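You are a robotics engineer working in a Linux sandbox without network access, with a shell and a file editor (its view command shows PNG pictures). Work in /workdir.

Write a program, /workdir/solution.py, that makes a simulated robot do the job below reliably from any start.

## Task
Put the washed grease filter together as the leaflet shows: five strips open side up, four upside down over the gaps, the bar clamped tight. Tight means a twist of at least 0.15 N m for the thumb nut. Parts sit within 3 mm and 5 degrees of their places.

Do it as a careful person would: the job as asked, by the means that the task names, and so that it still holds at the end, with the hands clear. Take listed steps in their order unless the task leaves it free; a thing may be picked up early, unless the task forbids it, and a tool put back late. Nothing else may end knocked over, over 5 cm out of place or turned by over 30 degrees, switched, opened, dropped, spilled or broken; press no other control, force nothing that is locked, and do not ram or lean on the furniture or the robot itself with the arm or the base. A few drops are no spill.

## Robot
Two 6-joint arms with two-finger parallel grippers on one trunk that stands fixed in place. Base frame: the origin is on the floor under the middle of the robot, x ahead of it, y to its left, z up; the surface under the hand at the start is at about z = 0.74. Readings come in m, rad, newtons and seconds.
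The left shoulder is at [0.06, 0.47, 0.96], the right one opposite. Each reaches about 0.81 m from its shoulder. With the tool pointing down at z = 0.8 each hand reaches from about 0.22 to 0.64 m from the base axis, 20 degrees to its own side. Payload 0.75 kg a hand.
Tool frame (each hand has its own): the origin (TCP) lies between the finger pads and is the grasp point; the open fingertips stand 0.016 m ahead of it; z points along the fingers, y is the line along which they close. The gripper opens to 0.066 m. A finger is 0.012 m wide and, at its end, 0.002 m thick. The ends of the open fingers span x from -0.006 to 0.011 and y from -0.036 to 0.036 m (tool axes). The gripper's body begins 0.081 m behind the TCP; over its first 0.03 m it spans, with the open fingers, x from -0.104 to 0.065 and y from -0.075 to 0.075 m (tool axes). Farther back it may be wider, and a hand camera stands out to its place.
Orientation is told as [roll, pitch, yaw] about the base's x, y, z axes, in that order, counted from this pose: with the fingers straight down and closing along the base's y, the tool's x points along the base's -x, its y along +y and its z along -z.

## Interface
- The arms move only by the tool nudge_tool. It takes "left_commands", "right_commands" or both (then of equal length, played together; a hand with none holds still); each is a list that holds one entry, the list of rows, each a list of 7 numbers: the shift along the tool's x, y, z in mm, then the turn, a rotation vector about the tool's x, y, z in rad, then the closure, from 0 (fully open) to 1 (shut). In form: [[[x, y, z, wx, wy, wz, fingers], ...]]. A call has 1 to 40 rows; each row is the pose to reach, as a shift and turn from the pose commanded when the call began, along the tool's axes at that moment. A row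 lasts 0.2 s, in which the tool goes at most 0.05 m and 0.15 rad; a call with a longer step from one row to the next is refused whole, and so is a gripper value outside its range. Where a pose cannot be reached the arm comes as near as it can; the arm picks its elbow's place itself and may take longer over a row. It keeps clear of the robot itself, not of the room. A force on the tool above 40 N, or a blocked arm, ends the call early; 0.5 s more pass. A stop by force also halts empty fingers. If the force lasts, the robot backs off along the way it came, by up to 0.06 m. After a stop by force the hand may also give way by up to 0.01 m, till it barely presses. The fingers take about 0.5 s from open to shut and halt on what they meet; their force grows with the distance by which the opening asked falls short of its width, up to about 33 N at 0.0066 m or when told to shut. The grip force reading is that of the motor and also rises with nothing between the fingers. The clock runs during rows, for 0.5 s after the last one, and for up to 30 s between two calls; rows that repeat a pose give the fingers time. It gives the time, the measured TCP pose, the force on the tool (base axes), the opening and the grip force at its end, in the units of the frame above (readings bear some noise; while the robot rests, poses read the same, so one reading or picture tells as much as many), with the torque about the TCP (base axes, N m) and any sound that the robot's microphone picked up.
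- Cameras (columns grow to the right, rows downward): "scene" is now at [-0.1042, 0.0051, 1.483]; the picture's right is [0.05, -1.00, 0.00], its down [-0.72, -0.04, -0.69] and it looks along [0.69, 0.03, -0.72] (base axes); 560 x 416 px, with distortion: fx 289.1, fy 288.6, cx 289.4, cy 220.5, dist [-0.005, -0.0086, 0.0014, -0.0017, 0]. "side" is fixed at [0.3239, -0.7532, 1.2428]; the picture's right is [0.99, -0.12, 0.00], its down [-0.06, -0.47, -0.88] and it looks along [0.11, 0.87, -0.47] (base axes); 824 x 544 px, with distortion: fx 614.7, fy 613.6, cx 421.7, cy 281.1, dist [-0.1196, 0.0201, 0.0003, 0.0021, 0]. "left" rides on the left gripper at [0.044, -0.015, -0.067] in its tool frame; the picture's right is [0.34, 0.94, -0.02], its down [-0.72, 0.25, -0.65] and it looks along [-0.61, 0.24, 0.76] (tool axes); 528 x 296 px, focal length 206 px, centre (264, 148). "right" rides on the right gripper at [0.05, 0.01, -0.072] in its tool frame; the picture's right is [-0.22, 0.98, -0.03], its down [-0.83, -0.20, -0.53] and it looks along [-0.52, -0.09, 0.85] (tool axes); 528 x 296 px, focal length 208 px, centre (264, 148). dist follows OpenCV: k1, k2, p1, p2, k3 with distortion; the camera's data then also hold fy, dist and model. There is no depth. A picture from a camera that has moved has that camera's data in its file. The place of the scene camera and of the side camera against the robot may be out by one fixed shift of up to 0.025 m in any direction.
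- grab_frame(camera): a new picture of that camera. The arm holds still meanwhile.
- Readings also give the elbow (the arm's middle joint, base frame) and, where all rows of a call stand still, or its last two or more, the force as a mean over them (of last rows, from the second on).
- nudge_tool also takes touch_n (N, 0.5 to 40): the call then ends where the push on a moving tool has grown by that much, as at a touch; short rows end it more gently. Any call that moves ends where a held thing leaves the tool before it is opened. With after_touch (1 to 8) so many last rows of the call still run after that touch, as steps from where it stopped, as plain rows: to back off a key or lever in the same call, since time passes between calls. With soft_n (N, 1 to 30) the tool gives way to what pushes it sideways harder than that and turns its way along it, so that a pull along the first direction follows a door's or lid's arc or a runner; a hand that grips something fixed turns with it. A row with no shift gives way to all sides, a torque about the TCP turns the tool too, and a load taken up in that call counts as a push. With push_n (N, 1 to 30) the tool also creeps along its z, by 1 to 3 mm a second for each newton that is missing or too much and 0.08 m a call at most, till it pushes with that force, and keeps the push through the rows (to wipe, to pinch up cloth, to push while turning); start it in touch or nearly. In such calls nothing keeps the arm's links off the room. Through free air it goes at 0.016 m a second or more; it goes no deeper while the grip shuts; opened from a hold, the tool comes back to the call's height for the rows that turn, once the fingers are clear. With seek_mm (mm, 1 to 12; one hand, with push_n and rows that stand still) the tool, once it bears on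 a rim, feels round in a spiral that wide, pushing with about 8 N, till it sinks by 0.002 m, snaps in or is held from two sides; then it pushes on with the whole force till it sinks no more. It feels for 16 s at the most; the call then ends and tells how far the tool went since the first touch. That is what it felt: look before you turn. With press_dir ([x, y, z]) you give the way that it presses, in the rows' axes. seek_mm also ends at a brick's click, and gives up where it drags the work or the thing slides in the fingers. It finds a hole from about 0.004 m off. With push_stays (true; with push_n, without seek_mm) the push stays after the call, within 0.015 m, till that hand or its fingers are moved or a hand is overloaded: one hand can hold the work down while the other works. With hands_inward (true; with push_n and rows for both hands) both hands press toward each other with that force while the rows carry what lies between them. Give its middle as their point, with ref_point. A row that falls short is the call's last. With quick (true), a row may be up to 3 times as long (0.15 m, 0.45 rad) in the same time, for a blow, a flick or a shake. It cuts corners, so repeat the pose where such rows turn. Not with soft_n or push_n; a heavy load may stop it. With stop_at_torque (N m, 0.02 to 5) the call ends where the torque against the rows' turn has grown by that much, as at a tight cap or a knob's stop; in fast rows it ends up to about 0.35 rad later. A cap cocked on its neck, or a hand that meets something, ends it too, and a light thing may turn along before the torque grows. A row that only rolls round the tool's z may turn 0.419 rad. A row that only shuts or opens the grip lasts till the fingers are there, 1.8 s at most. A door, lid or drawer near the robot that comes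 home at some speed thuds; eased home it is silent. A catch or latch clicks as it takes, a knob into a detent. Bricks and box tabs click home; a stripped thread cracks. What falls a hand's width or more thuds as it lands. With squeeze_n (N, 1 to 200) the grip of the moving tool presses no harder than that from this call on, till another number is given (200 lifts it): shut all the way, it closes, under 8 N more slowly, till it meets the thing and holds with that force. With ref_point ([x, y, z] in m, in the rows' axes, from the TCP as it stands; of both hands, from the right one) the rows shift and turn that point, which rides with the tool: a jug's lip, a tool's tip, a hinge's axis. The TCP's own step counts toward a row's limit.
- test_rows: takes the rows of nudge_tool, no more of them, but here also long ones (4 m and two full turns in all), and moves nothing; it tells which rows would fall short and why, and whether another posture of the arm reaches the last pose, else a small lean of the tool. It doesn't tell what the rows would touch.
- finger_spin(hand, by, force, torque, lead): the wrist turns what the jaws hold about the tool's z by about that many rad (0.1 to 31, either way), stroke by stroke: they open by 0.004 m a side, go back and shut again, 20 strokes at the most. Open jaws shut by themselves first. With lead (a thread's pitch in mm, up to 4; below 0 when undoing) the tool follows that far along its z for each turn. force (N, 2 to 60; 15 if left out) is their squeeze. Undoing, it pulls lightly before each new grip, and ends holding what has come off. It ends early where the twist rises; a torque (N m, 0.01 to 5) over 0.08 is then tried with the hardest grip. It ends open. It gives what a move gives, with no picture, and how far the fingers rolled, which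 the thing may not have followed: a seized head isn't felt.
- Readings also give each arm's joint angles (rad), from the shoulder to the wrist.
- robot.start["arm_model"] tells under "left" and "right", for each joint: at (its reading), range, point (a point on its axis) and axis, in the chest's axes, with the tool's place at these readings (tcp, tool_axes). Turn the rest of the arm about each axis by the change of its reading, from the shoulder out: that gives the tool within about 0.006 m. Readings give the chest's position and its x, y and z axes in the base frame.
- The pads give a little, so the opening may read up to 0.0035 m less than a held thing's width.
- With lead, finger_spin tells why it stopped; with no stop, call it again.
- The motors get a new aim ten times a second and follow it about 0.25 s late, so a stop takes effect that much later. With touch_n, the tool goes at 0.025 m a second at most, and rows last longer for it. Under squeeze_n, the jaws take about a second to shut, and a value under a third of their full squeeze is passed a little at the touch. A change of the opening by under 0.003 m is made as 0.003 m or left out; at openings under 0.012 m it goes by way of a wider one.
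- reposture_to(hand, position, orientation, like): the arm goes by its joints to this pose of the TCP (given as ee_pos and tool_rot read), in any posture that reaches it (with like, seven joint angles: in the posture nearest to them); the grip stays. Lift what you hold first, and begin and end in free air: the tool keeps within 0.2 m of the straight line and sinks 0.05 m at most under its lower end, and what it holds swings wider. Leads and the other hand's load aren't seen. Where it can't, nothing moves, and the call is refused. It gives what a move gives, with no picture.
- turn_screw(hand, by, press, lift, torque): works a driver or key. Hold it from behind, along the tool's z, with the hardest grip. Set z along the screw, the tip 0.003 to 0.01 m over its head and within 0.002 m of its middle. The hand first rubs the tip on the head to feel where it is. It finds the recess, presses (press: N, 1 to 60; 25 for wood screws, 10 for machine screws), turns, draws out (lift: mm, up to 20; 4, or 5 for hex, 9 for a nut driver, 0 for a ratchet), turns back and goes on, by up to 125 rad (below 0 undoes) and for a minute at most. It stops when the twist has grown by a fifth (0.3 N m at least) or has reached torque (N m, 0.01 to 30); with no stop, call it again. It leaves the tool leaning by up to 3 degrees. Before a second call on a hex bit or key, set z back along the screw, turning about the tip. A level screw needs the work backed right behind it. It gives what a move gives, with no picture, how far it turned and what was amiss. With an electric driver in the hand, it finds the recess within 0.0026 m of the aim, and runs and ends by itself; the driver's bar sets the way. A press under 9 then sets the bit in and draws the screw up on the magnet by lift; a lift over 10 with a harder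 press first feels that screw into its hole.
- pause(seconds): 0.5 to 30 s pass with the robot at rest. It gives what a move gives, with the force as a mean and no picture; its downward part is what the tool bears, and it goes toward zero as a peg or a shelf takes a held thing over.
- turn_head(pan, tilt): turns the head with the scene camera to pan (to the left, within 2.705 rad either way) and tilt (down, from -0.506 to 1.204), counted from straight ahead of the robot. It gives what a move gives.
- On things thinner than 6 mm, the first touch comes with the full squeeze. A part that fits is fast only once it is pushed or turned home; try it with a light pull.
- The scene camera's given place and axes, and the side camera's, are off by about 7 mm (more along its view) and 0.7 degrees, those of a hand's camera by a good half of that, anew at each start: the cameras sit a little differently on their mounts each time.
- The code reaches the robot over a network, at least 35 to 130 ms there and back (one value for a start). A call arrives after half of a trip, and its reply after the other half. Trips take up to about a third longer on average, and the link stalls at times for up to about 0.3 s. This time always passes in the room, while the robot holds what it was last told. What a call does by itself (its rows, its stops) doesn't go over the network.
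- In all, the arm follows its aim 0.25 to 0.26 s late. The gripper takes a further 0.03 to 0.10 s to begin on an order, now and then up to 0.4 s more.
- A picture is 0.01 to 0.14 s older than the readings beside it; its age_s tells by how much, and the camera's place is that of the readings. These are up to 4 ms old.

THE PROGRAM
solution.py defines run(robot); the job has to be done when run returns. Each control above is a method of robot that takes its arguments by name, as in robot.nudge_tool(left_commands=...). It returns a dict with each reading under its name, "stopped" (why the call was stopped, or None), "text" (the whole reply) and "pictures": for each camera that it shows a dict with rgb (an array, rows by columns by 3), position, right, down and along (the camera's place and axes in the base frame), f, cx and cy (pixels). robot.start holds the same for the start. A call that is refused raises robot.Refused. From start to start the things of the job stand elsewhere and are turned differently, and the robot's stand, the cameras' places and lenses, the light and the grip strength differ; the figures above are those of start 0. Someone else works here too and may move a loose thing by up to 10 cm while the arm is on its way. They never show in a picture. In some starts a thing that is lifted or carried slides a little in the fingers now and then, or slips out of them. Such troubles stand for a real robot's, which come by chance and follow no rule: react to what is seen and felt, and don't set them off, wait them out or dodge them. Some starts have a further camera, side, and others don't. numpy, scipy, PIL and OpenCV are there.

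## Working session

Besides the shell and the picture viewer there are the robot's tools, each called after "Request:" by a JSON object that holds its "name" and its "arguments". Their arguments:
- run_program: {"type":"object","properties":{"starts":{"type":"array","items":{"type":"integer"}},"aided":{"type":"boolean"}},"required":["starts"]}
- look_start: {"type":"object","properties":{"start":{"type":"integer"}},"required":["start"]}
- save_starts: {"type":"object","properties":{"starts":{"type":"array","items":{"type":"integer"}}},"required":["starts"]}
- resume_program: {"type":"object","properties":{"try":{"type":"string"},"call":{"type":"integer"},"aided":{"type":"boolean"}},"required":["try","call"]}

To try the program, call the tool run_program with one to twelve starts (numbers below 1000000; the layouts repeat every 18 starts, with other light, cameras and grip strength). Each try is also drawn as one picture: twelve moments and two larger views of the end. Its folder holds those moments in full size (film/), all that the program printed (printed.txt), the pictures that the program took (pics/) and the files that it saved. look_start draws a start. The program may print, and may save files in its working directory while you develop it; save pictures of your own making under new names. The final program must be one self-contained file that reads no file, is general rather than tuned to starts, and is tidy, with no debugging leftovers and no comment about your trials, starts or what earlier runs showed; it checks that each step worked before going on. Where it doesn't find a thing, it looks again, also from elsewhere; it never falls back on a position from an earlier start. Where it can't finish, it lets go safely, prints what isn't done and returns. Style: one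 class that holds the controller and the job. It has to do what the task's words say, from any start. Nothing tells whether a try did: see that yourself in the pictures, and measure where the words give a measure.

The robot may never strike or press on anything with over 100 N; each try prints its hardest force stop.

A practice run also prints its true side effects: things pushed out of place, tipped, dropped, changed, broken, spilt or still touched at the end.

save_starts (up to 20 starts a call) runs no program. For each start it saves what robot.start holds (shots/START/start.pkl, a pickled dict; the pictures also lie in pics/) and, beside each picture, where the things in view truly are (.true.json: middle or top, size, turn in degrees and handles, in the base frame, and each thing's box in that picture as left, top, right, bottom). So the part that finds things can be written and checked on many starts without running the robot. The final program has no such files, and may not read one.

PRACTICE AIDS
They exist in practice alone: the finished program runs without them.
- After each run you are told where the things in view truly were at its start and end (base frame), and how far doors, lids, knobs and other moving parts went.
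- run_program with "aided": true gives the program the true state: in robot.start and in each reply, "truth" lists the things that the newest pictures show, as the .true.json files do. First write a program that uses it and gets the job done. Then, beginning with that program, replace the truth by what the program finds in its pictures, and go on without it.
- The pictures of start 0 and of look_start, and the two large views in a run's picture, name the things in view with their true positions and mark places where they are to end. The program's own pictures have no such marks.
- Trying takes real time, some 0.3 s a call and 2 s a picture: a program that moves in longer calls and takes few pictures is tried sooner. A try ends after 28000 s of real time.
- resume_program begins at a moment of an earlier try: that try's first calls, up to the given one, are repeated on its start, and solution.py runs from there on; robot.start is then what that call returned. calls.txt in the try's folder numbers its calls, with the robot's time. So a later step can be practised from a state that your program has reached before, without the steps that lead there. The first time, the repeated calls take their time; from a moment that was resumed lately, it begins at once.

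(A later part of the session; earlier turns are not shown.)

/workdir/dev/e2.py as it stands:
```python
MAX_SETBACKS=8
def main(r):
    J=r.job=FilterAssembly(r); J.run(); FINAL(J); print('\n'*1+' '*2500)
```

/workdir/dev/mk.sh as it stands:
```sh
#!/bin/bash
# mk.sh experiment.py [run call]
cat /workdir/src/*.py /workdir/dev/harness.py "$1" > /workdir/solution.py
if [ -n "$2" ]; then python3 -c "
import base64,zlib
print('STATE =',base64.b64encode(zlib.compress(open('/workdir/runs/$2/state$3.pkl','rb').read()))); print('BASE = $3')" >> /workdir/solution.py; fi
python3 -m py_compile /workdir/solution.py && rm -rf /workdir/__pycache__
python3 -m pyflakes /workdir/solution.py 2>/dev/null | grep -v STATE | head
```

View /workdir/runs/031_start10/film.png

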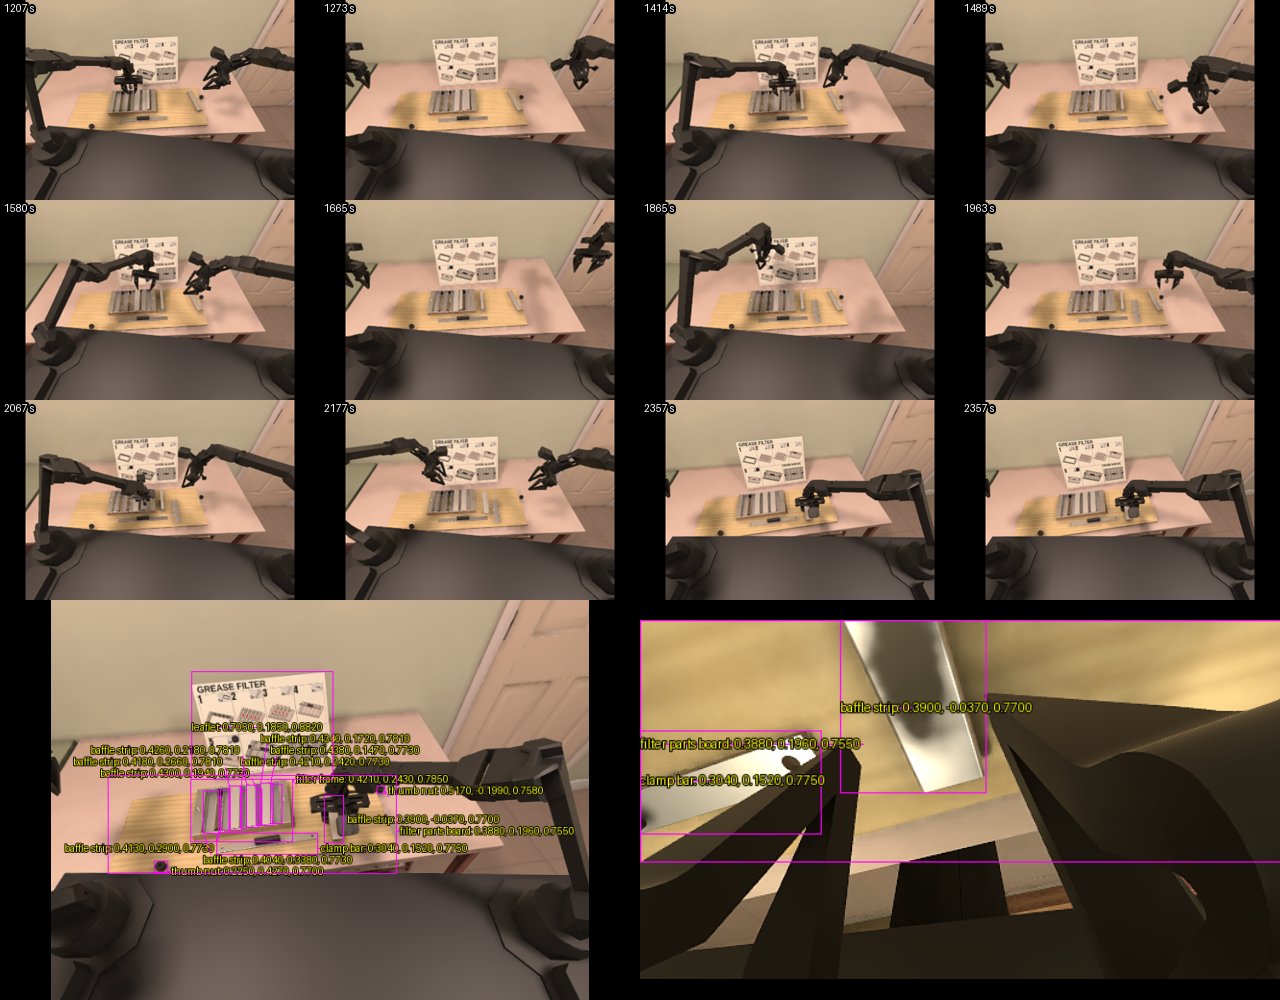

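```bash
cd /workdir; rm -rf /tmp/src_bak6; cp -r src /tmp/src_bak6; bash dev/mk.sh dev/e2.py; df -h /workdir | tail -1; du -sh runs; cat dev/sum.sh
```

```text
/dev/vda        252G   17G   65G  21% /
12G	runs
#!/bin/bash
for d in /workdir/runs/$1_start*; do echo "== $(basename $d) moves $(grep -c MOVE $d/printed.txt) holds $(grep -c '   hold' $d/printed.txt)"; grep -E "Setback|at call|Not done|Traceback|Error|UNSEAT|SOUND|NUT|FINAL|The filter" $d/printed.txt | sed -e 's/; the commanded pose.*//' | cut -c1-170 | sed -z 's/\n   at call/ @/g'; done
```

Request:
{"name": "run_program", "arguments": {"starts": [100,110,16,17,39,40,41,42,43,44,45,47], "aided": true}}

```text
start 100: the program ran to its end; ended at 2024 s after 1310 calls; force stops 0; side effects: none; picture: runs/032_start100/film.png
truly, at the start (base frame, m): filter frame middle [0.429, 0.203, 0.785], turned -80.0 degrees; baffle strip middle [0.376, 0.368, 0.77], turned 100.0 degrees; baffle strip middle [0.377, 0.418, 0.77], turned 100.0 degrees; baffle strip middle [0.374, 0.473, 0.77], turned 104.0 degrees; baffle strip middle [0.456, 0.566, 0.77], turned -69.0 degrees; baffle strip middle [0.266, 0.59, 0.767], turned 123.0 degrees; baffle strip middle [0.456, 0.034, 0.77], turned -87.0 degrees; baffle strip middle [0.46, -0.034, 0.77], turned -81.0 degrees; baffle strip middle [0.478, -0.082, 0.77], turned -83.0 degrees; baffle strip middle [0.475, -0.149, 0.77], turned -70.0 degrees; clamp bar middle [0.304, 0.152, 0.775], turned 100.0 degrees; thumb nut middle [0.225, 0.427, 0.77], turned 44.0 degrees; thumb nut middle [0.517, -0.199, 0.758], turned -3.0 degrees; filter parts board middle [0.387, 0.196, 0.755], turned -80.0 degrees; leaflet middle [0.705, 0.185, 0.882], turned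 -78.0 degrees
truly, at the end (base frame, m): filter frame middle [0.449, 0.051, 0.785], turned -79.0 degrees; baffle strip middle [0.459, 0.004, 0.773], turned 101.0 degrees; baffle strip middle [0.441, 0.099, 0.773], turned 101.0 degrees; baffle strip middle [0.448, 0.051, 0.773], turned 101.0 degrees; baffle strip middle [0.431, 0.147, 0.773], turned -79.0 degrees; baffle strip middle [0.467, -0.045, 0.773], turned 101.0 degrees; baffle strip middle [0.454, 0.028, 0.781], turned -80.0 degrees; baffle strip middle [0.463, -0.021, 0.781], turned -80.0 degrees; baffle strip middle [0.445, 0.076, 0.781], turned -80.0 degrees; baffle strip middle [0.436, 0.124, 0.781], turned -80.0 degrees; clamp bar middle [0.449, 0.051, 0.803], turned 101.0 degrees; thumb nut middle [0.425, 0.177, 0.803], turned 42.0 degrees; thumb nut middle [0.472, -0.075, 0.803], turned 15.0 degrees
                                                                                                                                                                                                                                                                                                                                                                                                                                                                                                                                                                                                                                                                                                                                                                                                                                                                                                                                                                                                                                                                                                                                                                                                                                                                                                                                                                                                                                                                                                                                                                          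                                                                                                                                                                                                                                                                                                                                                                                                                                                                                                                                                                                                                                                                                                                                                                                                                                                                                                                                                                         
calls 1311 rss 348 real 3149 cpu 290 robot 2024

start 110: the program ran to its end; ended at 2235 s after 1452 calls; force stops 0; side effects: none; picture: runs/032_start110/film.png
truly, at the start (base frame, m): filter frame middle [0.475, 0.09, 0.769], turned -86.0 degrees; baffle strip middle [0.439, 0.268, 0.754], turned -90.0 degrees; baffle strip middle [0.298, 0.388, 0.754], turned 159.0 degrees; baffle strip middle [0.432, 0.354, 0.754], turned -80.0 degrees; baffle strip middle [0.44, 0.413, 0.754], turned 93.0 degrees; baffle strip middle [0.468, 0.488, 0.754], turned -72.0 degrees; baffle strip middle [0.479, -0.077, 0.754], turned -83.0 degrees; baffle strip middle [0.488, -0.142, 0.754], turned -86.0 degrees; baffle strip middle [0.487, -0.202, 0.754], turned -80.0 degrees; baffle strip middle [0.495, -0.261, 0.754], turned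 -84.0 degrees; clamp bar middle [0.349, 0.023, 0.759], turned -82.0 degrees; thumb nut middle [0.569, 0.279, 0.754], turned -172.0 degrees; thumb nut middle [0.379, -0.191, 0.754], turned 55.0 degrees; filter parts board middle [0.43, 0.087, 0.74], turned -87.0 degrees
truly, at the end (base frame, m): filter frame middle [0.498, 0.006, 0.769], turned -81.0 degrees; baffle strip middle [0.491, 0.056, 0.757], turned -81.0 degrees; baffle strip middle [0.482, 0.104, 0.757], turned 99.0 degrees; baffle strip middle [0.499, 0.006, 0.757], turned -81.0 degrees; baffle strip middle [0.506, -0.043, 0.757], turned 99.0 degrees; baffle strip middle [0.514, -0.092, 0.757], turned 99.0 degrees; baffle strip middle [0.494, 0.031, 0.765], turned 99.0 degrees; baffle strip middle [0.509, -0.068, 0.765], turned -81.0 degrees; baffle strip middle [0.501, -0.019, 0.765], turned -81.0 degrees; baffle strip middle [0.487, 0.081, 0.765], turned 99.0 degrees; clamp bar middle [0.497, 0.006, 0.788], turned -81.0 degrees; thumb nut middle [0.477, 0.135, 0.788], turned -38.0 degrees; thumb nut middle [0.518, -0.123, 0.788], turned -152.0 degrees
                                                                                                                                                                                                                                                                                                                                                                                                                                                                                                                                                                                                                                                                                                                                                                                                                                                                                                                                                                                                                                                                                                                                                                                                                                                                                                          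                                                                                                                                                                                                                                                                                                                                                                                                                                                                                                                                                                                                                                                                                                                                                                                                                                                                                                                                                                                                                                                                                                                                                                                                                                         
calls 1453 rss 384 real 3848 cpu 534 robot 2234

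start 16: the program ran to its end; ended at 1678 s after 1144 calls; force stops 0; side effects: none; picture: runs/032_start16/film.png
truly, at the start (base frame, m): filter frame middle [0.495, 0.033, 0.777], turned -82.0 degrees; baffle strip middle [0.458, 0.2, 0.763], turned 104.0 degrees; baffle strip middle [0.451, 0.251, 0.763], turned 98.0 degrees; baffle strip middle [0.418, 0.317, 0.763], turned 106.0 degrees; baffle strip middle [0.303, 0.346, 0.763], turned -78.0 degrees; baffle strip middle [0.472, 0.458, 0.757], turned 106.0 degrees; baffle strip middle [0.516, -0.132, 0.763], turned -94.0 degrees; baffle strip middle [0.512, -0.193, 0.763], turned -85.0 degrees; baffle strip middle [0.522, -0.247, 0.763], turned -81.0 degrees; baffle strip middle [0.528, -0.321, 0.763], turned -77.0 degrees; clamp bar middle [0.349, 0.024, 0.768], turned 99.0 degrees; thumb nut middle [0.36, 0.444, 0.752], turned 68.0 degrees; thumb nut middle [0.358, -0.303, 0.763], turned -89.0 degrees; filter parts board middle [0.453, 0.027, 0.749], turned -82.0 degrees; leaflet middle [0.746, 0.05, 0.876], turned -78.0 degrees
truly, at the end (base frame, m): filter frame middle [0.482, -0.043, 0.777], turned -79.0 degrees; baffle strip middle [0.474, 0.002, 0.766], turned 101.0 degrees; baffle strip middle [0.482, -0.043, 0.766], turned 101.0 degrees; baffle strip middle [0.465, 0.048, 0.766], turned 101.0 degrees; baffle strip middle [0.49, -0.088, 0.766], turned -79.0 degrees; baffle strip middle [0.499, -0.133, 0.766], turned -79.0 degrees; baffle strip middle [0.478, -0.023, 0.774], turned -79.0 degrees; baffle strip middle [0.496, -0.111, 0.774], turned -79.0 degrees; baffle strip middle [0.486, -0.067, 0.774], turned -79.0 degrees; baffle strip middle [0.469, 0.024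, 0.774], turned 101.0 degrees; clamp bar middle [0.483, -0.042, 0.795], turned 101.0 degrees; thumb nut middle [0.459, 0.077, 0.795], turned 122.0 degrees; thumb nut middle [0.505, -0.162, 0.795], turned 14.0 degrees
                                                                                                                                                                                                                                                                                                                                                                                                                                                                                                                                                                                                                                                                                                                                                                                                                                                                                                                                                                                                                                                                                                                                                                                                                                                                                                                                                                                                                                                                                                                                                                                                                                                                                                                                                                                                                                                                                                                                                                                                                                                                                                                                                                                                                                                                      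                                                                                                                                                                                                                                                                             
calls 1145 rss 359 real 2955 cpu 266 robot 1678

start 17: the program ran to its end; ended at 2008 s after 1081 calls; force stops 0; side effects: none; picture: runs/032_start17/film.png
truly, at the start (base frame, m): filter frame middle [0.516, 0.057, 0.765], turned -105.0 degrees; baffle strip middle [0.529, 0.238, 0.751], turned 81.0 degrees; baffle strip middle [0.54, 0.295, 0.751], turned 86.0 degrees; baffle strip middle [0.537, 0.347, 0.751], turned 81.0 degrees; baffle strip middle [0.52, 0.419, 0.751], turned 92.0 degrees; baffle strip middle [0.607, 0.476, 0.751], turned 17.0 degrees; baffle strip middle [0.513, -0.101, 0.751], turned -101.0 degrees; baffle strip middle [0.519, -0.159, 0.751], turned -98.0 degrees; baffle strip middle [0.482, -0.249, 0.751], turned -89.0 degrees; baffle strip middle [0.498, -0.31, 0.751], turned -100.0 degrees; clamp bar middle [0.4, 0.069, 0.756], turned 77.0 degrees; thumb nut middle [0.387, 0.442, 0.751], turned 5.0 degrees; thumb nut middle [0.341, 0.03, 0.751], turned -15.0 degrees; filter parts board middle [0.486, 0.069, 0.738], turned -93.0 degrees
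truly, at the end (base frame, m): filter frame middle [0.439, -0.062, 0.765], turned -104.0 degrees; baffle strip middle [0.451, -0.018, 0.754], turned 75.0 degrees; baffle strip middle [0.439, -0.062, 0.754], turned 76.0 degrees; baffle strip middle [0.428, -0.105, 0.754], turned 75.0 degrees; baffle strip middle [0.462, 0.026, 0.754], turned 76.0 degrees; baffle strip middle [0.417, -0.149, 0.754], turned -104.0 degrees; baffle strip middle [0.433, -0.085, 0.761], turned 76.0 degrees; baffle strip middle [0.357, -0.257, 0.751], turned 37.0 degrees; baffle strip middle [0.422, -0.128, 0.761], turned -105.0 degrees; baffle strip middle [0.445, -0.041, 0.761], turned -105.0 degrees; clamp bar middle [0.389, 0.219, 0.756], turned 75.0 degrees; thumb nut middle [0.387, 0.442, 0.751], turned 5.0 degrees; thumb nut middle [0.341, 0.03, 0.751], turned -15.0 degrees
                                                                                                                                                                                                                                                                                                                                                                                                                                                                                                                                                                                                                                                                                                                                                                                                                                                                                                                                                                                                                                                                                                                                                                                                                                                                                                                                                                                                                                                                                                                                                                                       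                                                                                                                                                                                                                                                                                                                                                                                                                                                                                                                                                                                                                                                                                                                                                                                                                                                                                                                                                            
calls 1082 rss 381 real 3430 cpu 947 robot 2008

start 39: the program ran to its end; ended at 1674 s after 1055 calls; force stops 0; side effects: none; picture: runs/032_start39/film.png
truly, at the start (base frame, m): filter frame middle [0.527, 0.021, 0.772], turned -98.0 degrees; baffle strip middle [0.546, 0.199, 0.758], turned 86.0 degrees; baffle strip middle [0.558, 0.246, 0.758], turned 83.0 degrees; baffle strip middle [0.417, 0.282, 0.758], turned -9.0 degrees; baffle strip middle [0.584, 0.341, 0.758], turned 135.0 degrees; baffle strip middle [0.519, 0.453, 0.754], turned 29.0 degrees; baffle strip middle [0.506, -0.133, 0.758], turned -100.0 degrees; baffle strip middle [0.49, -0.192, 0.758], turned -105.0 degrees; baffle strip middle [0.517, -0.252, 0.758], turned -97.0 degrees; baffle strip middle [0.468, -0.301, 0.758], turned -111.0 degrees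; clamp bar middle [0.399, 0.029, 0.763], turned 84.0 degrees; thumb nut middle [0.365, 0.129, 0.758], turned 39.0 degrees; thumb nut middle [0.442, -0.37, 0.749], turned 139.0 degrees; filter parts board middle [0.504, 0.031, 0.744], turned -97.0 degrees
truly, at the end (base frame, m): filter frame middle [0.473, -0.039, 0.772], turned -98.0 degrees; baffle strip middle [0.479, 0.005, 0.761], turned 82.0 degrees; baffle strip middle [0.486, 0.049, 0.761], turned 82.0 degrees; baffle strip middle [0.473, -0.038, 0.761], turned -98.0 degrees; baffle strip middle [0.466, -0.082, 0.761], turned 82.0 degrees; baffle strip middle [0.461, -0.126, 0.761], turned -98.0 degrees; baffle strip middle [0.476, -0.017, 0.768], turned -99.0 degrees; baffle strip middle [0.482, 0.029, 0.768], turned -98.0 degrees; baffle strip middle [0.462, -0.104, 0.768], turned -98.0 degrees; baffle strip middle [0.469, -0.059, 0.768], turned -98.0 degrees; clamp bar middle [0.473, -0.038, 0.788], turned -98.0 degrees; thumb nut middle [0.489, 0.077, 0.788], turned 6.0 degrees; thumb nut middle [0.456, -0.154, 0.788], turned -178.0 degrees
                                                                                                                                                                                                                                                                                                                                                                                                                                                                                                                                                                                                                                                                                                                                                                                                                                                                                                                                                                                                                                                                                                                                                                                                                                                                                                                     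                                                                                                                                                                                                                                                                                                                                                                                                                                                                                                                                                                                                                                                                                                                                                                                                                                                                                                                                                                                                                                                                                                                                                                                                                              
calls 1056 rss 381 real 2851 cpu 224 robot 1673

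start 40: the program ran to its end; ended at 1850 s after 1264 calls; force stops 0; side effects: none; picture: runs/032_start40/film.png
truly, at the start (base frame, m): filter frame middle [0.451, 0.121, 0.781], turned -85.0 degrees; baffle strip middle [0.42, 0.296, 0.766], turned 99.0 degrees; baffle strip middle [0.399, 0.371, 0.766], turned 102.0 degrees; baffle strip middle [0.385, 0.425, 0.766], turned 93.0 degrees; baffle strip middle [0.232, 0.486, 0.766], turned -169.0 degrees; baffle strip middle [0.366, 0.501, 0.766], turned 106.0 degrees; baffle strip middle [0.472, -0.056, 0.766], turned 97.0 degrees; baffle strip middle [0.461, -0.123, 0.766], turned 95.0 degrees; baffle strip middle [0.481, -0.173, 0.766], turned 98.0 degrees; baffle strip middle [0.494, -0.241, 0.766], turned 109.0 degrees; clamp bar middle [0.313, 0.126, 0.771], turned 88.0 degrees; thumb nut middle [0.422, 0.56, 0.754], turned 107.0 degrees; thumb nut middle [0.307, -0.176, 0.766], turned -25.0 degrees; filter parts board middle [0.408, 0.122, 0.752], turned -82.0 degrees
truly, at the end (base frame, m): filter frame middle [0.448, -0.057, 0.781], turned -86.0 degrees; baffle strip middle [0.444, -0.009, 0.769], turned 94.0 degrees; baffle strip middle [0.449, -0.057, 0.769], turned 94.0 degrees; baffle strip middle [0.453, -0.104, 0.769], turned 94.0 degrees; baffle strip middle [0.456, -0.153, 0.769], turned -86.0 degrees; baffle strip middle [0.441, 0.039, 0.769], turned 94.0 degrees; baffle strip middle [0.442, 0.015, 0.777], turned 94.0 degrees; baffle strip middle [0.453, -0.13, 0.777], turned 95.0 degrees; baffle strip middle [0.45, -0.082, 0.777], turned 95.0 degrees; baffle strip middle [0.447, -0.032, 0.777], turned 94.0 degrees; clamp bar middle [0.449, -0.057, 0.799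], turned 95.0 degrees; thumb nut middle [0.438, 0.07, 0.799], turned -121.0 degrees; thumb nut middle [0.458, -0.183, 0.799], turned 157.0 degrees
                                                                                                                                                                                                                                                                                                                                                                                                                                                                                                                                                                                                                                                                                                                                                                                                                                                                                                                                                                                                                                                                                                                                                                                                                                                                                                                                                                                                                                                                                                                                                                                                                                                                                                                                                                                                                                                                                                                                                                                                                                                                                                                                                                                                                                                                                                                                            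                                                                                                                                                                                                       
calls 1265 rss 330 real 2885 cpu 199 robot 1850

start 41: the program ran to its end; ended at 1667 s after 1152 calls; force stops 0; side effects: none; picture: runs/032_start41/film.png
truly, at the start (base frame, m): filter frame middle [0.498, -0.045, 0.764], turned -95.0 degrees; baffle strip middle [0.505, 0.132, 0.75], turned 87.0 degrees; baffle strip middle [0.52, 0.185, 0.75], turned 82.0 degrees; baffle strip middle [0.525, 0.237, 0.75], turned 81.0 degrees; baffle strip middle [0.501, 0.304, 0.75], turned -91.0 degrees; baffle strip middle [0.493, 0.357, 0.75], turned -88.0 degrees; baffle strip middle [0.468, -0.206, 0.75], turned -101.0 degrees; baffle strip middle [0.501, -0.283, 0.75], turned -94.0 degrees; baffle strip middle [0.494, -0.346, 0.75], turned -102.0 degrees; baffle strip middle [0.458, -0.396, 0.75], turned -110.0 degrees; clamp bar middle [0.352, -0.033, 0.755], turned 100.0 degrees; thumb nut middle [0.391, 0.304, 0.75], turned 60.0 degrees; thumb nut middle [0.326, -0.395, 0.75], turned 109.0 degrees; filter parts board middle [0.466, -0.044, 0.736], turned -93.0 degrees
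truly, at the end (base frame, m): filter frame middle [0.41, -0.06, 0.764], turned -97.0 degrees; baffle strip middle [0.416, -0.014, 0.753], turned 83.0 degrees; baffle strip middle [0.421, 0.031, 0.753], turned 83.0 degrees; baffle strip middle [0.411, -0.06, 0.753], turned 83.0 degrees; baffle strip middle [0.405, -0.106, 0.753], turned -97.0 degrees; baffle strip middle [0.4, -0.152, 0.753], turned 83.0 degrees; baffle strip middle [0.401, -0.127, 0.761], turned -96.0 degrees; baffle strip middle [0.407, -0.082, 0.761], turned -97.0 degrees; baffle strip middle [0.413, -0.037, 0.761], turned -96.0 degrees; baffle strip middle [0.419, 0.009, 0.761], turned -98.0 degrees; clamp bar middle [0.41, -0.06, 0.782], turned 83.0 degrees; thumb nut middle [0.425, 0.061, 0.782], turned -168.0 degrees; thumb nut middle [0.395, -0.181, 0.782], turned -68.0 degrees
                                                                                                                                                                                                                                                                                                                                                                                                                                                                                                                                                                                                                                                                                                                                                                                                                                                                                                                                                                                                                                                                                                                                                                                                                                                                                                                                                                                                                                                                                                                                                                                           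                                                                                                                                                                                                                                                                                                                                                                                                                                                                                                                                                                                                                                                                                                                                                                                                                                                                                                                                                        
calls 1153 rss 362 real 2551 cpu 117 robot 1666

start 42: the program ran to its end; ended at 1939 s after 1271 calls; force stops 0; side effects: none; picture: runs/032_start42/film.png
truly, at the start (base frame, m): filter frame middle [0.517, 0.057, 0.764], turned -100.0 degrees; baffle strip middle [0.533, 0.243, 0.75], turned 79.0 degrees; baffle strip middle [0.407, 0.41, 0.75], turned -25.0 degrees; baffle strip middle [0.531, 0.337, 0.75], turned 84.0 degrees; baffle strip middle [0.538, 0.385, 0.75], turned 82.0 degrees; baffle strip middle [0.638, 0.489, 0.746], turned -20.0 degrees; baffle strip middle [0.466, -0.124, 0.75], turned -96.0 degrees; baffle strip middle [0.436, -0.171, 0.75], turned -94.0 degrees; baffle strip middle [0.447, -0.236, 0.75], turned -104.0 degrees; baffle strip middle [0.407, -0.281, 0.75], turned -103.0 degrees; clamp bar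 middle [0.335, 0.066, 0.755], turned -96.0 degrees; thumb nut middle [0.57, 0.29, 0.75], turned -103.0 degrees; thumb nut middle [0.281, -0.24, 0.75], turned 40.0 degrees; filter parts board middle [0.462, 0.066, 0.736], turned -101.0 degrees
truly, at the end (base frame, m): filter frame middle [0.439, -0.069, 0.764], turned -102.0 degrees; baffle strip middle [0.449, -0.024, 0.753], turned 78.0 degrees; baffle strip middle [0.457, 0.021, 0.753], turned -102.0 degrees; baffle strip middle [0.44, -0.069, 0.753], turned 78.0 degrees; baffle strip middle [0.43, -0.114, 0.753], turned 78.0 degrees; baffle strip middle [0.42, -0.159, 0.753], turned -102.0 degrees; baffle strip middle [0.453, -0.003, 0.761], turned -102.0 degrees; baffle strip middle [0.425, -0.138, 0.761], turned -102.0 degrees; baffle strip middle [0.435, -0.092, 0.761], turned -102.0 degrees; baffle strip middle [0.443, -0.046, 0.761], turned -102.0 degrees; clamp bar middle [0.439, -0.069, 0.782], turned -102.0 degrees; thumb nut middle [0.464, 0.05, 0.782], turned -122.0 degrees; thumb nut middle [0.414, -0.188, 0.782], turned 40.0 degrees
                                                                                                                                                                                                                                                                                                                                                                                                                                                                                                                                                                                                                                                                                                                                                                                                                                                                                                                                                                                                                                                                                                                                                                                                                                                                                                                          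                                                                                                                                                                                                                                                                                                                                                                                                                                                                                                                                                                                                                                                                                                                                                                                                                                                                                                                                                                                                                                                                                                                                                                                                                         
calls 1272 rss 379 real 3280 cpu 378 robot 1938

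start 43: the program ran to its end; ended at 1767 s after 1179 calls; force stops 0; side effects: none; picture: runs/032_start43/film.png
truly, at the start (base frame, m): filter frame middle [0.443, 0.138, 0.776], turned -79.0 degrees; baffle strip middle [0.39, 0.294, 0.762], turned -78.0 degrees; baffle strip middle [0.389, 0.357, 0.762], turned 109.0 degrees; baffle strip middle [0.401, 0.408, 0.762], turned 107.0 degrees; baffle strip middle [0.283, 0.528, 0.75], turned -80.0 degrees; baffle strip middle [0.341, 0.486, 0.762], turned 114.0 degrees; baffle strip middle [0.442, -0.054, 0.762], turned -86.0 degrees; baffle strip middle [0.454, -0.1, 0.762], turned 95.0 degrees; baffle strip middle [0.457, -0.157, 0.762], turned 97.0 degrees; baffle strip middle [0.486, -0.211, 0.762], turned -79.0 degrees; clamp bar middle [0.299, 0.099, 0.767], turned 93.0 degrees; thumb nut middle [0.26, 0.279, 0.762], turned -124.0 degrees; thumb nut middle [0.306, -0.117, 0.762], turned -113.0 degrees; filter parts board middle [0.391, 0.118, 0.748], turned -80.0 degrees; leaflet middle [0.693, 0.264, 0.875], turned -70.0 degrees
truly, at the end (base frame, m): filter frame middle [0.443, 0.025, 0.776], turned -79.0 degrees; baffle strip middle [0.452, -0.02, 0.765], turned -79.0 degrees; baffle strip middle [0.435, 0.07, 0.765], turned 101.0 degrees; baffle strip middle [0.443, 0.025, 0.765], turned 101.0 degrees; baffle strip middle [0.461, -0.065, 0.765], turned -79.0 degrees; baffle strip middle [0.425, 0.115, 0.765], turned 101.0 degrees; baffle strip middle [0.43, 0.093, 0.773], turned 101.0 degrees; baffle strip middle [0.439, 0.046, 0.773], turned 101.0 degrees; baffle strip middle [0.456, -0.043, 0.773], turned 101.0 degrees; baffle strip middle [0.447, 0.002, 0.773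], turned -79.0 degrees; clamp bar middle [0.443, 0.024, 0.794], turned 101.0 degrees; thumb nut middle [0.419, 0.144, 0.794], turned 147.0 degrees; thumb nut middle [0.466, -0.095, 0.794], turned 165.0 degrees
                                                                                                                                                                                                                                                                                                                                                                                                                                                                                                                                                                                                                                                                                                                                                                                                                                                                                                                                                                                                                                                                                                                                                                                                                                                                                                                                                                                                                                                                                                                                                                                                                                                                                                                                                                                                                                                                                                                                                                                                                                                                                                                                                                                                                                                                             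                                                                                                                                                                                                                                                                      
calls 1180 rss 372 real 3227 cpu 410 robot 1766

start 44: the program ran to its end; ended at 1824 s after 1220 calls; force stops 0; side effects: none; picture: runs/032_start44/film.png
truly, at the start (base frame, m): filter frame middle [0.463, 0.013, 0.778], turned -84.0 degrees; baffle strip middle [0.444, 0.187, 0.764], turned 89.0 degrees; baffle strip middle [0.445, 0.241, 0.764], turned 96.0 degrees; baffle strip middle [0.446, 0.298, 0.764], turned 105.0 degrees; baffle strip middle [0.415, 0.355, 0.764], turned 96.0 degrees; baffle strip middle [0.392, 0.449, 0.76], turned 58.0 degrees; baffle strip middle [0.481, -0.16, 0.764], turned 101.0 degrees; baffle strip middle [0.48, -0.212, 0.764], turned 101.0 degrees; baffle strip middle [0.518, -0.257, 0.764], turned 94.0 degrees; baffle strip middle [0.517, -0.316, 0.764], turned 97.0 degrees; clamp bar middle [0.319, -0.009, 0.769], turned -86.0 degrees; thumb nut middle [0.283, 0.27, 0.764], turned -48.0 degrees; thumb nut middle [0.49, -0.409, 0.753], turned -174.0 degrees; filter parts board middle [0.442, 0.016, 0.751], turned -84.0 degrees; leaflet middle [0.757, -0.018, 0.878], turned -88.0 degrees
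truly, at the end (base frame, m): filter frame middle [0.454, -0.086, 0.778], turned -81.0 degrees; baffle strip middle [0.448, -0.042, 0.767], turned 98.0 degrees; baffle strip middle [0.454, -0.086, 0.767], turned 98.0 degrees; baffle strip middle [0.442, 0.001, 0.767], turned 98.0 degrees; baffle strip middle [0.462, -0.129, 0.767], turned 98.0 degrees; baffle strip middle [0.467, -0.173, 0.767], turned -81.0 degrees; baffle strip middle [0.464, -0.154, 0.775], turned 98.0 degrees; baffle strip middle [0.458, -0.107, 0.775], turned 99.0 degrees; baffle strip middle [0.451, -0.065, 0.775], turned 99.0 degrees; baffle strip middle [0.445, -0.022, 0.775], turned 99.0 degrees; clamp bar middle [0.454, -0.086, 0.795], turned -82.0 degrees; thumb nut middle [0.437, 0.029, 0.795], turned 124.0 degrees; thumb nut middle [0.471, -0.201, 0.795], turned 35.0 degrees
                                                                                                                                                                                                                                                                                                                                                                                                                                                                                                                                                                                                                                                                                                                                                                                                                                                                                                                                                                                                                                                                                                                                                                                                                                                                                                                                                                                                                                                                                                                                                                                        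                                                                                                                                                                                                                                                                                                                                                                                                                                                                                                                                                                                                                                                                                                                                                                                                                                                                                                                                                           
calls 1221 rss 361 real 2996 cpu 227 robot 1823

start 45: the program ran to its end; ended at 1888 s after 1229 calls; force stops 0; side effects: none; picture: runs/032_start45/film.png
truly, at the start (base frame, m): filter frame middle [0.498, 0.064, 0.78], turned -112.0 degrees; baffle strip middle [0.515, 0.239, 0.765], turned 79.0 degrees; baffle strip middle [0.543, 0.285, 0.765], turned 76.0 degrees; baffle strip middle [0.555, 0.335, 0.765], turned 80.0 degrees; baffle strip middle [0.571, 0.379, 0.765], turned 78.0 degrees; baffle strip middle [0.539, 0.439, 0.765], turned -107.0 degrees; baffle strip middle [0.424, -0.094, 0.765], turned -105.0 degrees; baffle strip middle [0.425, -0.151, 0.765], turned -112.0 degrees; baffle strip middle [0.423, -0.22, 0.765], turned -103.0 degrees; baffle strip middle [0.418, -0.276, 0.765], turned -102.0 degrees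; clamp bar middle [0.363, 0.112, 0.77], turned 72.0 degrees; thumb nut middle [0.454, 0.384, 0.765], turned -177.0 degrees; thumb nut middle [0.305, -0.095, 0.765], turned -100.0 degrees; filter parts board middle [0.464, 0.077, 0.752], turned -104.0 degrees
truly, at the end (base frame, m): filter frame middle [0.47, 0.024, 0.78], turned -112.0 degrees; baffle strip middle [0.488, 0.066, 0.768], turned 68.0 degrees; baffle strip middle [0.47, 0.024, 0.768], turned 68.0 degrees; baffle strip middle [0.454, -0.018, 0.768], turned 68.0 degrees; baffle strip middle [0.505, 0.109, 0.768], turned 68.0 degrees; baffle strip middle [0.437, -0.061, 0.768], turned -112.0 degrees; baffle strip middle [0.496, 0.086, 0.776], turned 68.0 degrees; baffle strip middle [0.479, 0.045, 0.776], turned -112.0 degrees; baffle strip middle [0.445, -0.04, 0.776], turned -112.0 degrees; baffle strip middle [0.462, 0.002, 0.776], turned -112.0 degrees; clamp bar middle [0.47, 0.024, 0.797], turned 68.0 degrees; thumb nut middle [0.515, 0.136, 0.797], turned -168.0 degrees; thumb nut middle [0.426, -0.088, 0.797], turned -101.0 degrees
                                                                                                                                                                                                                                                                                                                                                                                                                                                                                                                                                                                                                                                                                                                                                                                                                                                                                                                                                                                                                                                                                                                                                                                                                                                                                                                      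                                                                                                                                                                                                                                                                                                                                                                                                                                                                                                                                                                                                                                                                                                                                                                                                                                                                                                                                                                                                                                                                                                                                                                                                                             
calls 1230 rss 382 real 2900 cpu 147 robot 1888

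start 47: the program ran to its end; ended at 1832 s after 918 calls; force stops 0; side effects: none; picture: runs/032_start47/film.png
truly, at the start (base frame, m): filter frame middle [0.475, 0.074, 0.769], turned -98.0 degrees; baffle strip middle [0.508, 0.254, 0.754], turned 85.0 degrees; baffle strip middle [0.494, 0.322, 0.754], turned 82.0 degrees; baffle strip middle [0.524, 0.384, 0.754], turned 86.0 degrees; baffle strip middle [0.51, 0.436, 0.754], turned 84.0 degrees; baffle strip middle [0.571, 0.486, 0.754], turned -100.0 degrees; baffle strip middle [0.426, -0.089, 0.754], turned -105.0 degrees; baffle strip middle [0.427, -0.15, 0.754], turned -99.0 degrees; baffle strip middle [0.433, -0.203, 0.754], turned -99.0 degrees; baffle strip middle [0.405, -0.288, 0.754], turned -109.0 degrees; clamp bar middle [0.351, 0.106, 0.759], turned 78.0 degrees; thumb nut middle [0.39, 0.439, 0.754], turned -92.0 degrees; thumb nut middle [0.303, 0.166, 0.754], turned -15.0 degrees; filter parts board middle [0.439, 0.096, 0.739], turned -99.0 degrees
truly, at the end (base frame, m): filter frame middle [0.468, 0.049, 0.769], turned -99.0 degrees; baffle strip middle [0.475, 0.098, 0.757], turned 81.0 degrees; baffle strip middle [0.467, 0.05, 0.757], turned 81.0 degrees; baffle strip middle [0.461, 0.0, 0.757], turned 81.0 degrees; baffle strip middle [0.483, 0.147, 0.757], turned 81.0 degrees; baffle strip middle [0.451, -0.048, 0.757], turned -99.0 degrees; baffle strip middle [0.423, -0.106, 0.754], turned -99.0 degrees; baffle strip middle [0.458, -0.004, 0.766], turned 80.0 degrees; baffle strip middle [0.433, -0.203, 0.754], turned -99.0 degrees; baffle strip middle [0.405, -0.288, 0.754], turned -109.0 degrees; clamp bar middle [0.351, 0.106, 0.759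], turned 78.0 degrees; thumb nut middle [0.39, 0.439, 0.754], turned -92.0 degrees; thumb nut middle [0.303, 0.166, 0.754], turned -15.0 degrees
                                                                                                                                                                                                                                                                                                                                                                                                                                                                                                                                                                                                                                                                                                                                                                                                                                                                                                                                                                                                                                                                                                                                                                                                                                                                                                                                                                                                                                                                                                                                                                                                                                                                                                                                                                                                                                                                                                                                                                                                                                                                                                                                                                                                                                                                                                                                              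                                                                                                                                                                                                     
calls 919 rss 335 real 4370 cpu 2319 robot 1832
```

```bash
cd /workdir; bash dev/sum.sh 032
```

```text
== 032_start100 moves 20 holds 19
Setback: the left arm stopped short: stopped in row 5 (left hand): the held thing left the tool @ 525
Setback: the fingers didn't get down round the nut @ 818
   NUT turns 5.0 proof 0.68 height -0.9 [0.   0.   0.   0.24] TRUE [ 1.9 -2.  42. ]
   NUT turns 5.0 proof 0.72 height -0.6 [0.   0.   0.   0.   0.   0.   0.25] TRUE [-10.9  -9.1  42. ]
The filter is put together and both nuts are tight.
FINAL [-0.2 -0.3 20. ] [ 0.8 -0.6 20. ] [ 0.9 -0.7 20. ] [ 1. -0.9 20. ] [-0. 0. 42.] [ 0.1 1. 42. ] [ 0. -0. 42.] twists [0.24 0.25]
== 032_start110 moves 19 holds 17
Setback: the fingers didn't get down round the upper strip @ 343
Setback: the fingers didn't get down round the upper strip @ 419
   UNSEATED 0.90 [-0.   1.6 -0.7 -1.8  1.4  5.6] TRUE [-1.6  0.1 20. ]
   UNSEATED 0.90 [-0.  -2.2 -0.9 -2.6  1.8  5.4] TRUE [ 1.4  0.9 20. ]
   NUT turns 6.5 proof 0.65 height -1.4 [0.   0.   0.   0.   0.   0.   0.   0.   0.25] TRUE [ 9.4 -9.7 43. ]
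   NUT turns 6.6 proof 0.69 height -1.2 [0.04 0.   0.   0.   0.03 0.   0.   0.   0.25] TRUE [-7.2  1.4 43. ]
The filter is put together and both nuts are tight.
FINAL [-0.6 1. 20. ] [-0.4 1. 20. ] [ 0.6 -0. 20. ] [ 1.6 -1.1 20. ] [ 0.2 1. 43. ] [-0.5 0.9 43. ] [ 0.7 0.1 43. ] twists [0.25 0.25]
== 032_start16 moves 16 holds 15
   NUT turns 5.7 proof 0.67 height -0.9 [0.   0.   0.   0.   0.   0.   0.   0.24] TRUE [ 8.6 -9.7 40. ]
   NUT turns 5.7 proof 0.71 height -0.7 [0.   0.   0.   0.   0.   0.   0.   0.26] TRUE [-8.  -2.9 40. ]
The filter is put together and both nuts are tight.
FINAL [-0.2 -1.2 19. ] [-1.2 0.5 19. ] [-2.7 0.2 19. ] [-1.  0.4 19. ] [ 0.8 -1.2 40. ] [ 0.2 -0.7 40. ] [ 0.7 0.5 40. ] twists [0.24 0.26]
== 032_start17 moves 21 holds 16
Setback: the right arm stopped short: stopped in row 7 (right hand): the held thing left the tool @ 286
Setback: the fingers didn't get down round the upper strip @ 358
Setback: the right arm stopped short: stopped in row 12 (right hand): the held thing left the tool @ 544
   UNSEATED 0.90 [-0.   1.9  0.2  3.4 -0.6 -1.6] TRUE [-1.6  0.8 18. ]
Setback: the right arm stopped short: stopped in row 8 (right hand): the held thing left the tool @ 678
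Setback: the fingers didn't close on the tipped strip @ 794
Setback: the fingers didn't close on the tipped strip @ 888
Setback: the fingers didn't close on the tipped strip @ 986
Setback: the left arm can't reach where it should go @ 1067
Not done: one upper strip isn't in its place; one bar isn't in its place; one nut isn't in its place; one nut isn't in its place
FINAL [-0.8 -0.5 18. ] [-1.3 -0.1 18. ] [-0.6 -0.4 18. ] [-45.6 -0.4 18. ] [258.7 120.5 13. ] [181.9 118.3  8. ] [-54.4 118.3  8. ] twists [0. 0.]
== 032_start39 moves 18 holds 16
   NUT turns 5.1 proof 0.69 height -0.9 [0.   0.   0.   0.   0.   0.   0.24] TRUE [-10.5  -6.5  38. ]
   NUT turns 5.1 proof 0.68 height -0.7 [0.   0.   0.   0.   0.   0.   0.26] TRUE [ 3.7 -5.6 38. ]
The filter is put together and both nuts are tight.
FINAL [ 0.3 1.3 18. ] [ 1.7 1. 18. ] [ 0.1 0.3 18. ] [ 2.4 1.1 18. ] [ 1.  0.1 38. ] [-0.1 -0.2 38. ] [ 1.  1.3 38. ] twists [0.26 0.24]
== 032_start40 moves 18 holds 13
   UNSEATED 0.95 [-0.3 -2.9 -0.2  3.   0.4 -4.2] TRUE [ 3.2  0.5 19. ]
   NUT turns 6.4 proof 0.68 height -0.2 [0.   0.02 0.   0.03 0.07 0.   0.   0.   0.27] TRUE [ 5.5 -2.2 41. ]
Setback: the fingers didn't get down round the nut @ 865
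   NUT turns 6.4 proof 0.69 height -0.4 [0.05 0.   0.   0.   0.   0.   0.   0.   0.33] TRUE [-9.2 -3.3 41. ]
The filter is put together and both nuts are tight.
FINAL [-1.1 0.2 19. ] [-1.1 -0.2 19. ] [ 1. -0.8 19. ] [ 0.2 0.9 19. ] [-0.1 -1. 41. ] [-0.1 -1.1 41. ] [ 1.1 1. 41. ] twists [0.27 0.33]
== 032_start41 moves 15 holds 14
   NUT turns 6.4 proof 0.67 height -0.2 [0.1  0.02 0.   0.05 0.06 0.   0.04 0.02 0.24] TRUE [ 7.1 -3.4 40. ]
   NUT turns 6.5 proof 0.69 height -0.1 [0.   0.   0.   0.   0.   0.   0.   0.   0.25] TRUE [-8. -3. 40.]
The filter is put together and both nuts are tight.
FINAL [ 1.6 0. 19. ] [ 0.9 0. 19. ] [ 0.1 0.1 19. ] [ 0.3 0.3 19. ] [-0. -0. 40.] [-0.5 -1.2 40. ] [ 0.5 1.2 40. ] twists [0.24 0.25]
== 032_start42 moves 19 holds 14
Setback: the lower strip isn't where it was @ 129
   NUT turns 7.0 proof 0.67 height -0.5 [0.   0.   0.03 0.   0.   0.04 0.   0.   0.24] TRUE [ 7.6 -3.9 40. ]
   NUT turns 7.0 proof 0.67 height -0.2 [0.   0.   0.   0.   0.   0.   0.   0.   0.27] TRUE [-8.6 -7.9 40. ]
The filter is put together and both nuts are tight.
FINAL [-1. -0.5 19. ] [-0.2 -0.8 19. ] [ 0.2 0.8 19. ] [-1.9 -0.1 19. ] [ 0. 0. 40.] [ 0. -0.1 40. ] [-0.  0.1 40. ] twists [0.24 0.27]
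== 032_start43 moves 16 holds 14
Setback: the lower strip isn't where it was @ 176
   NUT turns 6.1 proof 0.66 height -0.5 [0.   0.   0.   0.   0.   0.   0.   0.24] TRUE [ 9.2 -5.3 40. ]
   NUT turns 6.2 proof 0.69 height -1.5 [0.   0.   0.   0.   0.02 0.   0.   0.27] TRUE [-5.7 -3.9 40. ]
The filter is put together and both nuts are tight.
FINAL [-0.1 0.7 19. ] [-0.3 0.6 19. ] [-1.7 -0.2 19. ] [ 0.1 -0.7 19. ] [-1.  0.2 40. ] [-1.  1.2 40. ] [ 0.2 -0. 40. ] twists [0.24 0.27]
== 032_start44 moves 17 holds 13
   UNSEATED 0.88 [ 0.1  2.  -0.   6.  -0.8 -8.4] TRUE [-2.7  1.5 18. ]
   UNSEATED 0.89 [ 0.4 -2.  -0.3 -0.8 -0.8  2.6] TRUE [-0.7  1.2 18. ]
   NUT turns 6.5 proof 0.68 height 0.2 [0.   0.   0.   0.   0.05 0.   0.   0.   0.28] TRUE [ 6.5 -8.4 38. ]
   NUT turns 6.4 proof 0.69 height -0.1 [0.   0.   0.   0.   0.   0.   0.   0.   0.24] TRUE [-11.2  -3.   38. ]
The filter is put together and both nuts are tight.
FINAL [-2.7 -0.2 18. ] [ 0.7 -1. 18. ] [-0.8 -0. 18. ] [-1.4 -0.2 18. ] [ 0. 0. 38.] [-0.4 -0.4 38. ] [ 0.4 0.4 38. ] twists [0.28 0.24]
== 032_start45 moves 18 holds 14
   UNSEATED 0.89 [ 0.1  1.9 -0.2  2.2  0.5 -2.3] TRUE [-2.3 -1.6 18. ]
   NUT turns 6.9 proof 0.67 height -1.1 [0.   0.   0.   0.   0.   0.   0.   0.   0.24] TRUE [ 5.2 -1.1 39. ]
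   NUT turns 6.8 proof 0.66 height -0.5 [0.   0.   0.   0.   0.   0.   0.   0.   0.25] TRUE [-3.2  3.7 39. ]
The filter is put together and both nuts are tight.
FINAL [-0.5 -1.3 18. ] [-0.7 -1. 18. ] [ 0.1 -0.3 18. ] [-1. -0.4 18. ] [ 0. 0. 39.] [-0.7 -2.1 39. ] [ 1.1 1.2 39. ] twists [0.24 0.25]
== 032_start47 moves 15 holds 8
   UNSEATED 0.93 [ 0.4  1.9 -0.1  2.5 -0.2  6. ] TRUE [-2.3  1.8 20. ]
   UNSEATED 0.94 [ 0.1 -1.9 -0.4 -0.9  0.7 -1.2] TRUE [ 1.8  1.3 20. ]
Setback: the left arm stopped short: row 1 (row 1: the arm can't take that pose from this posture; short by 0.0 m and 0.052 rad) @ 351
Setback: the upper strip isn't where it was @ 425
   UNSEATED 0.43 [ 0.2  0.4 -0.  -0.1 -0.1 13.5] TRUE [-0.2 -0.6 12. ]
Setback: the fingers didn't get down round the upper strip @ 507
Setback: the upper strip isn't where it was @ 586
Setback: the upper strip isn't where it was @ 664
Setback: the tipped strip isn't where it was @ 742
Setback: the fingers didn't get down round the upper strip @ 826
Setback: the upper strip isn't where it was @ 905
Not done: one lower strip isn't in its place; one upper strip isn't in its place; one upper strip isn't in its place; one upper strip isn't in its place; one upper strip 
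FINAL [-86.5 20.3  9. ] [-135.6  20.3  9. ] [-184.7  20.3  9. ] [-233.7  20.3  9. ] [ 38.1 124.5 14. ] [218.9 181.2  9. ] [-39.2 181.2  9. ] twists [0. 0.]
```

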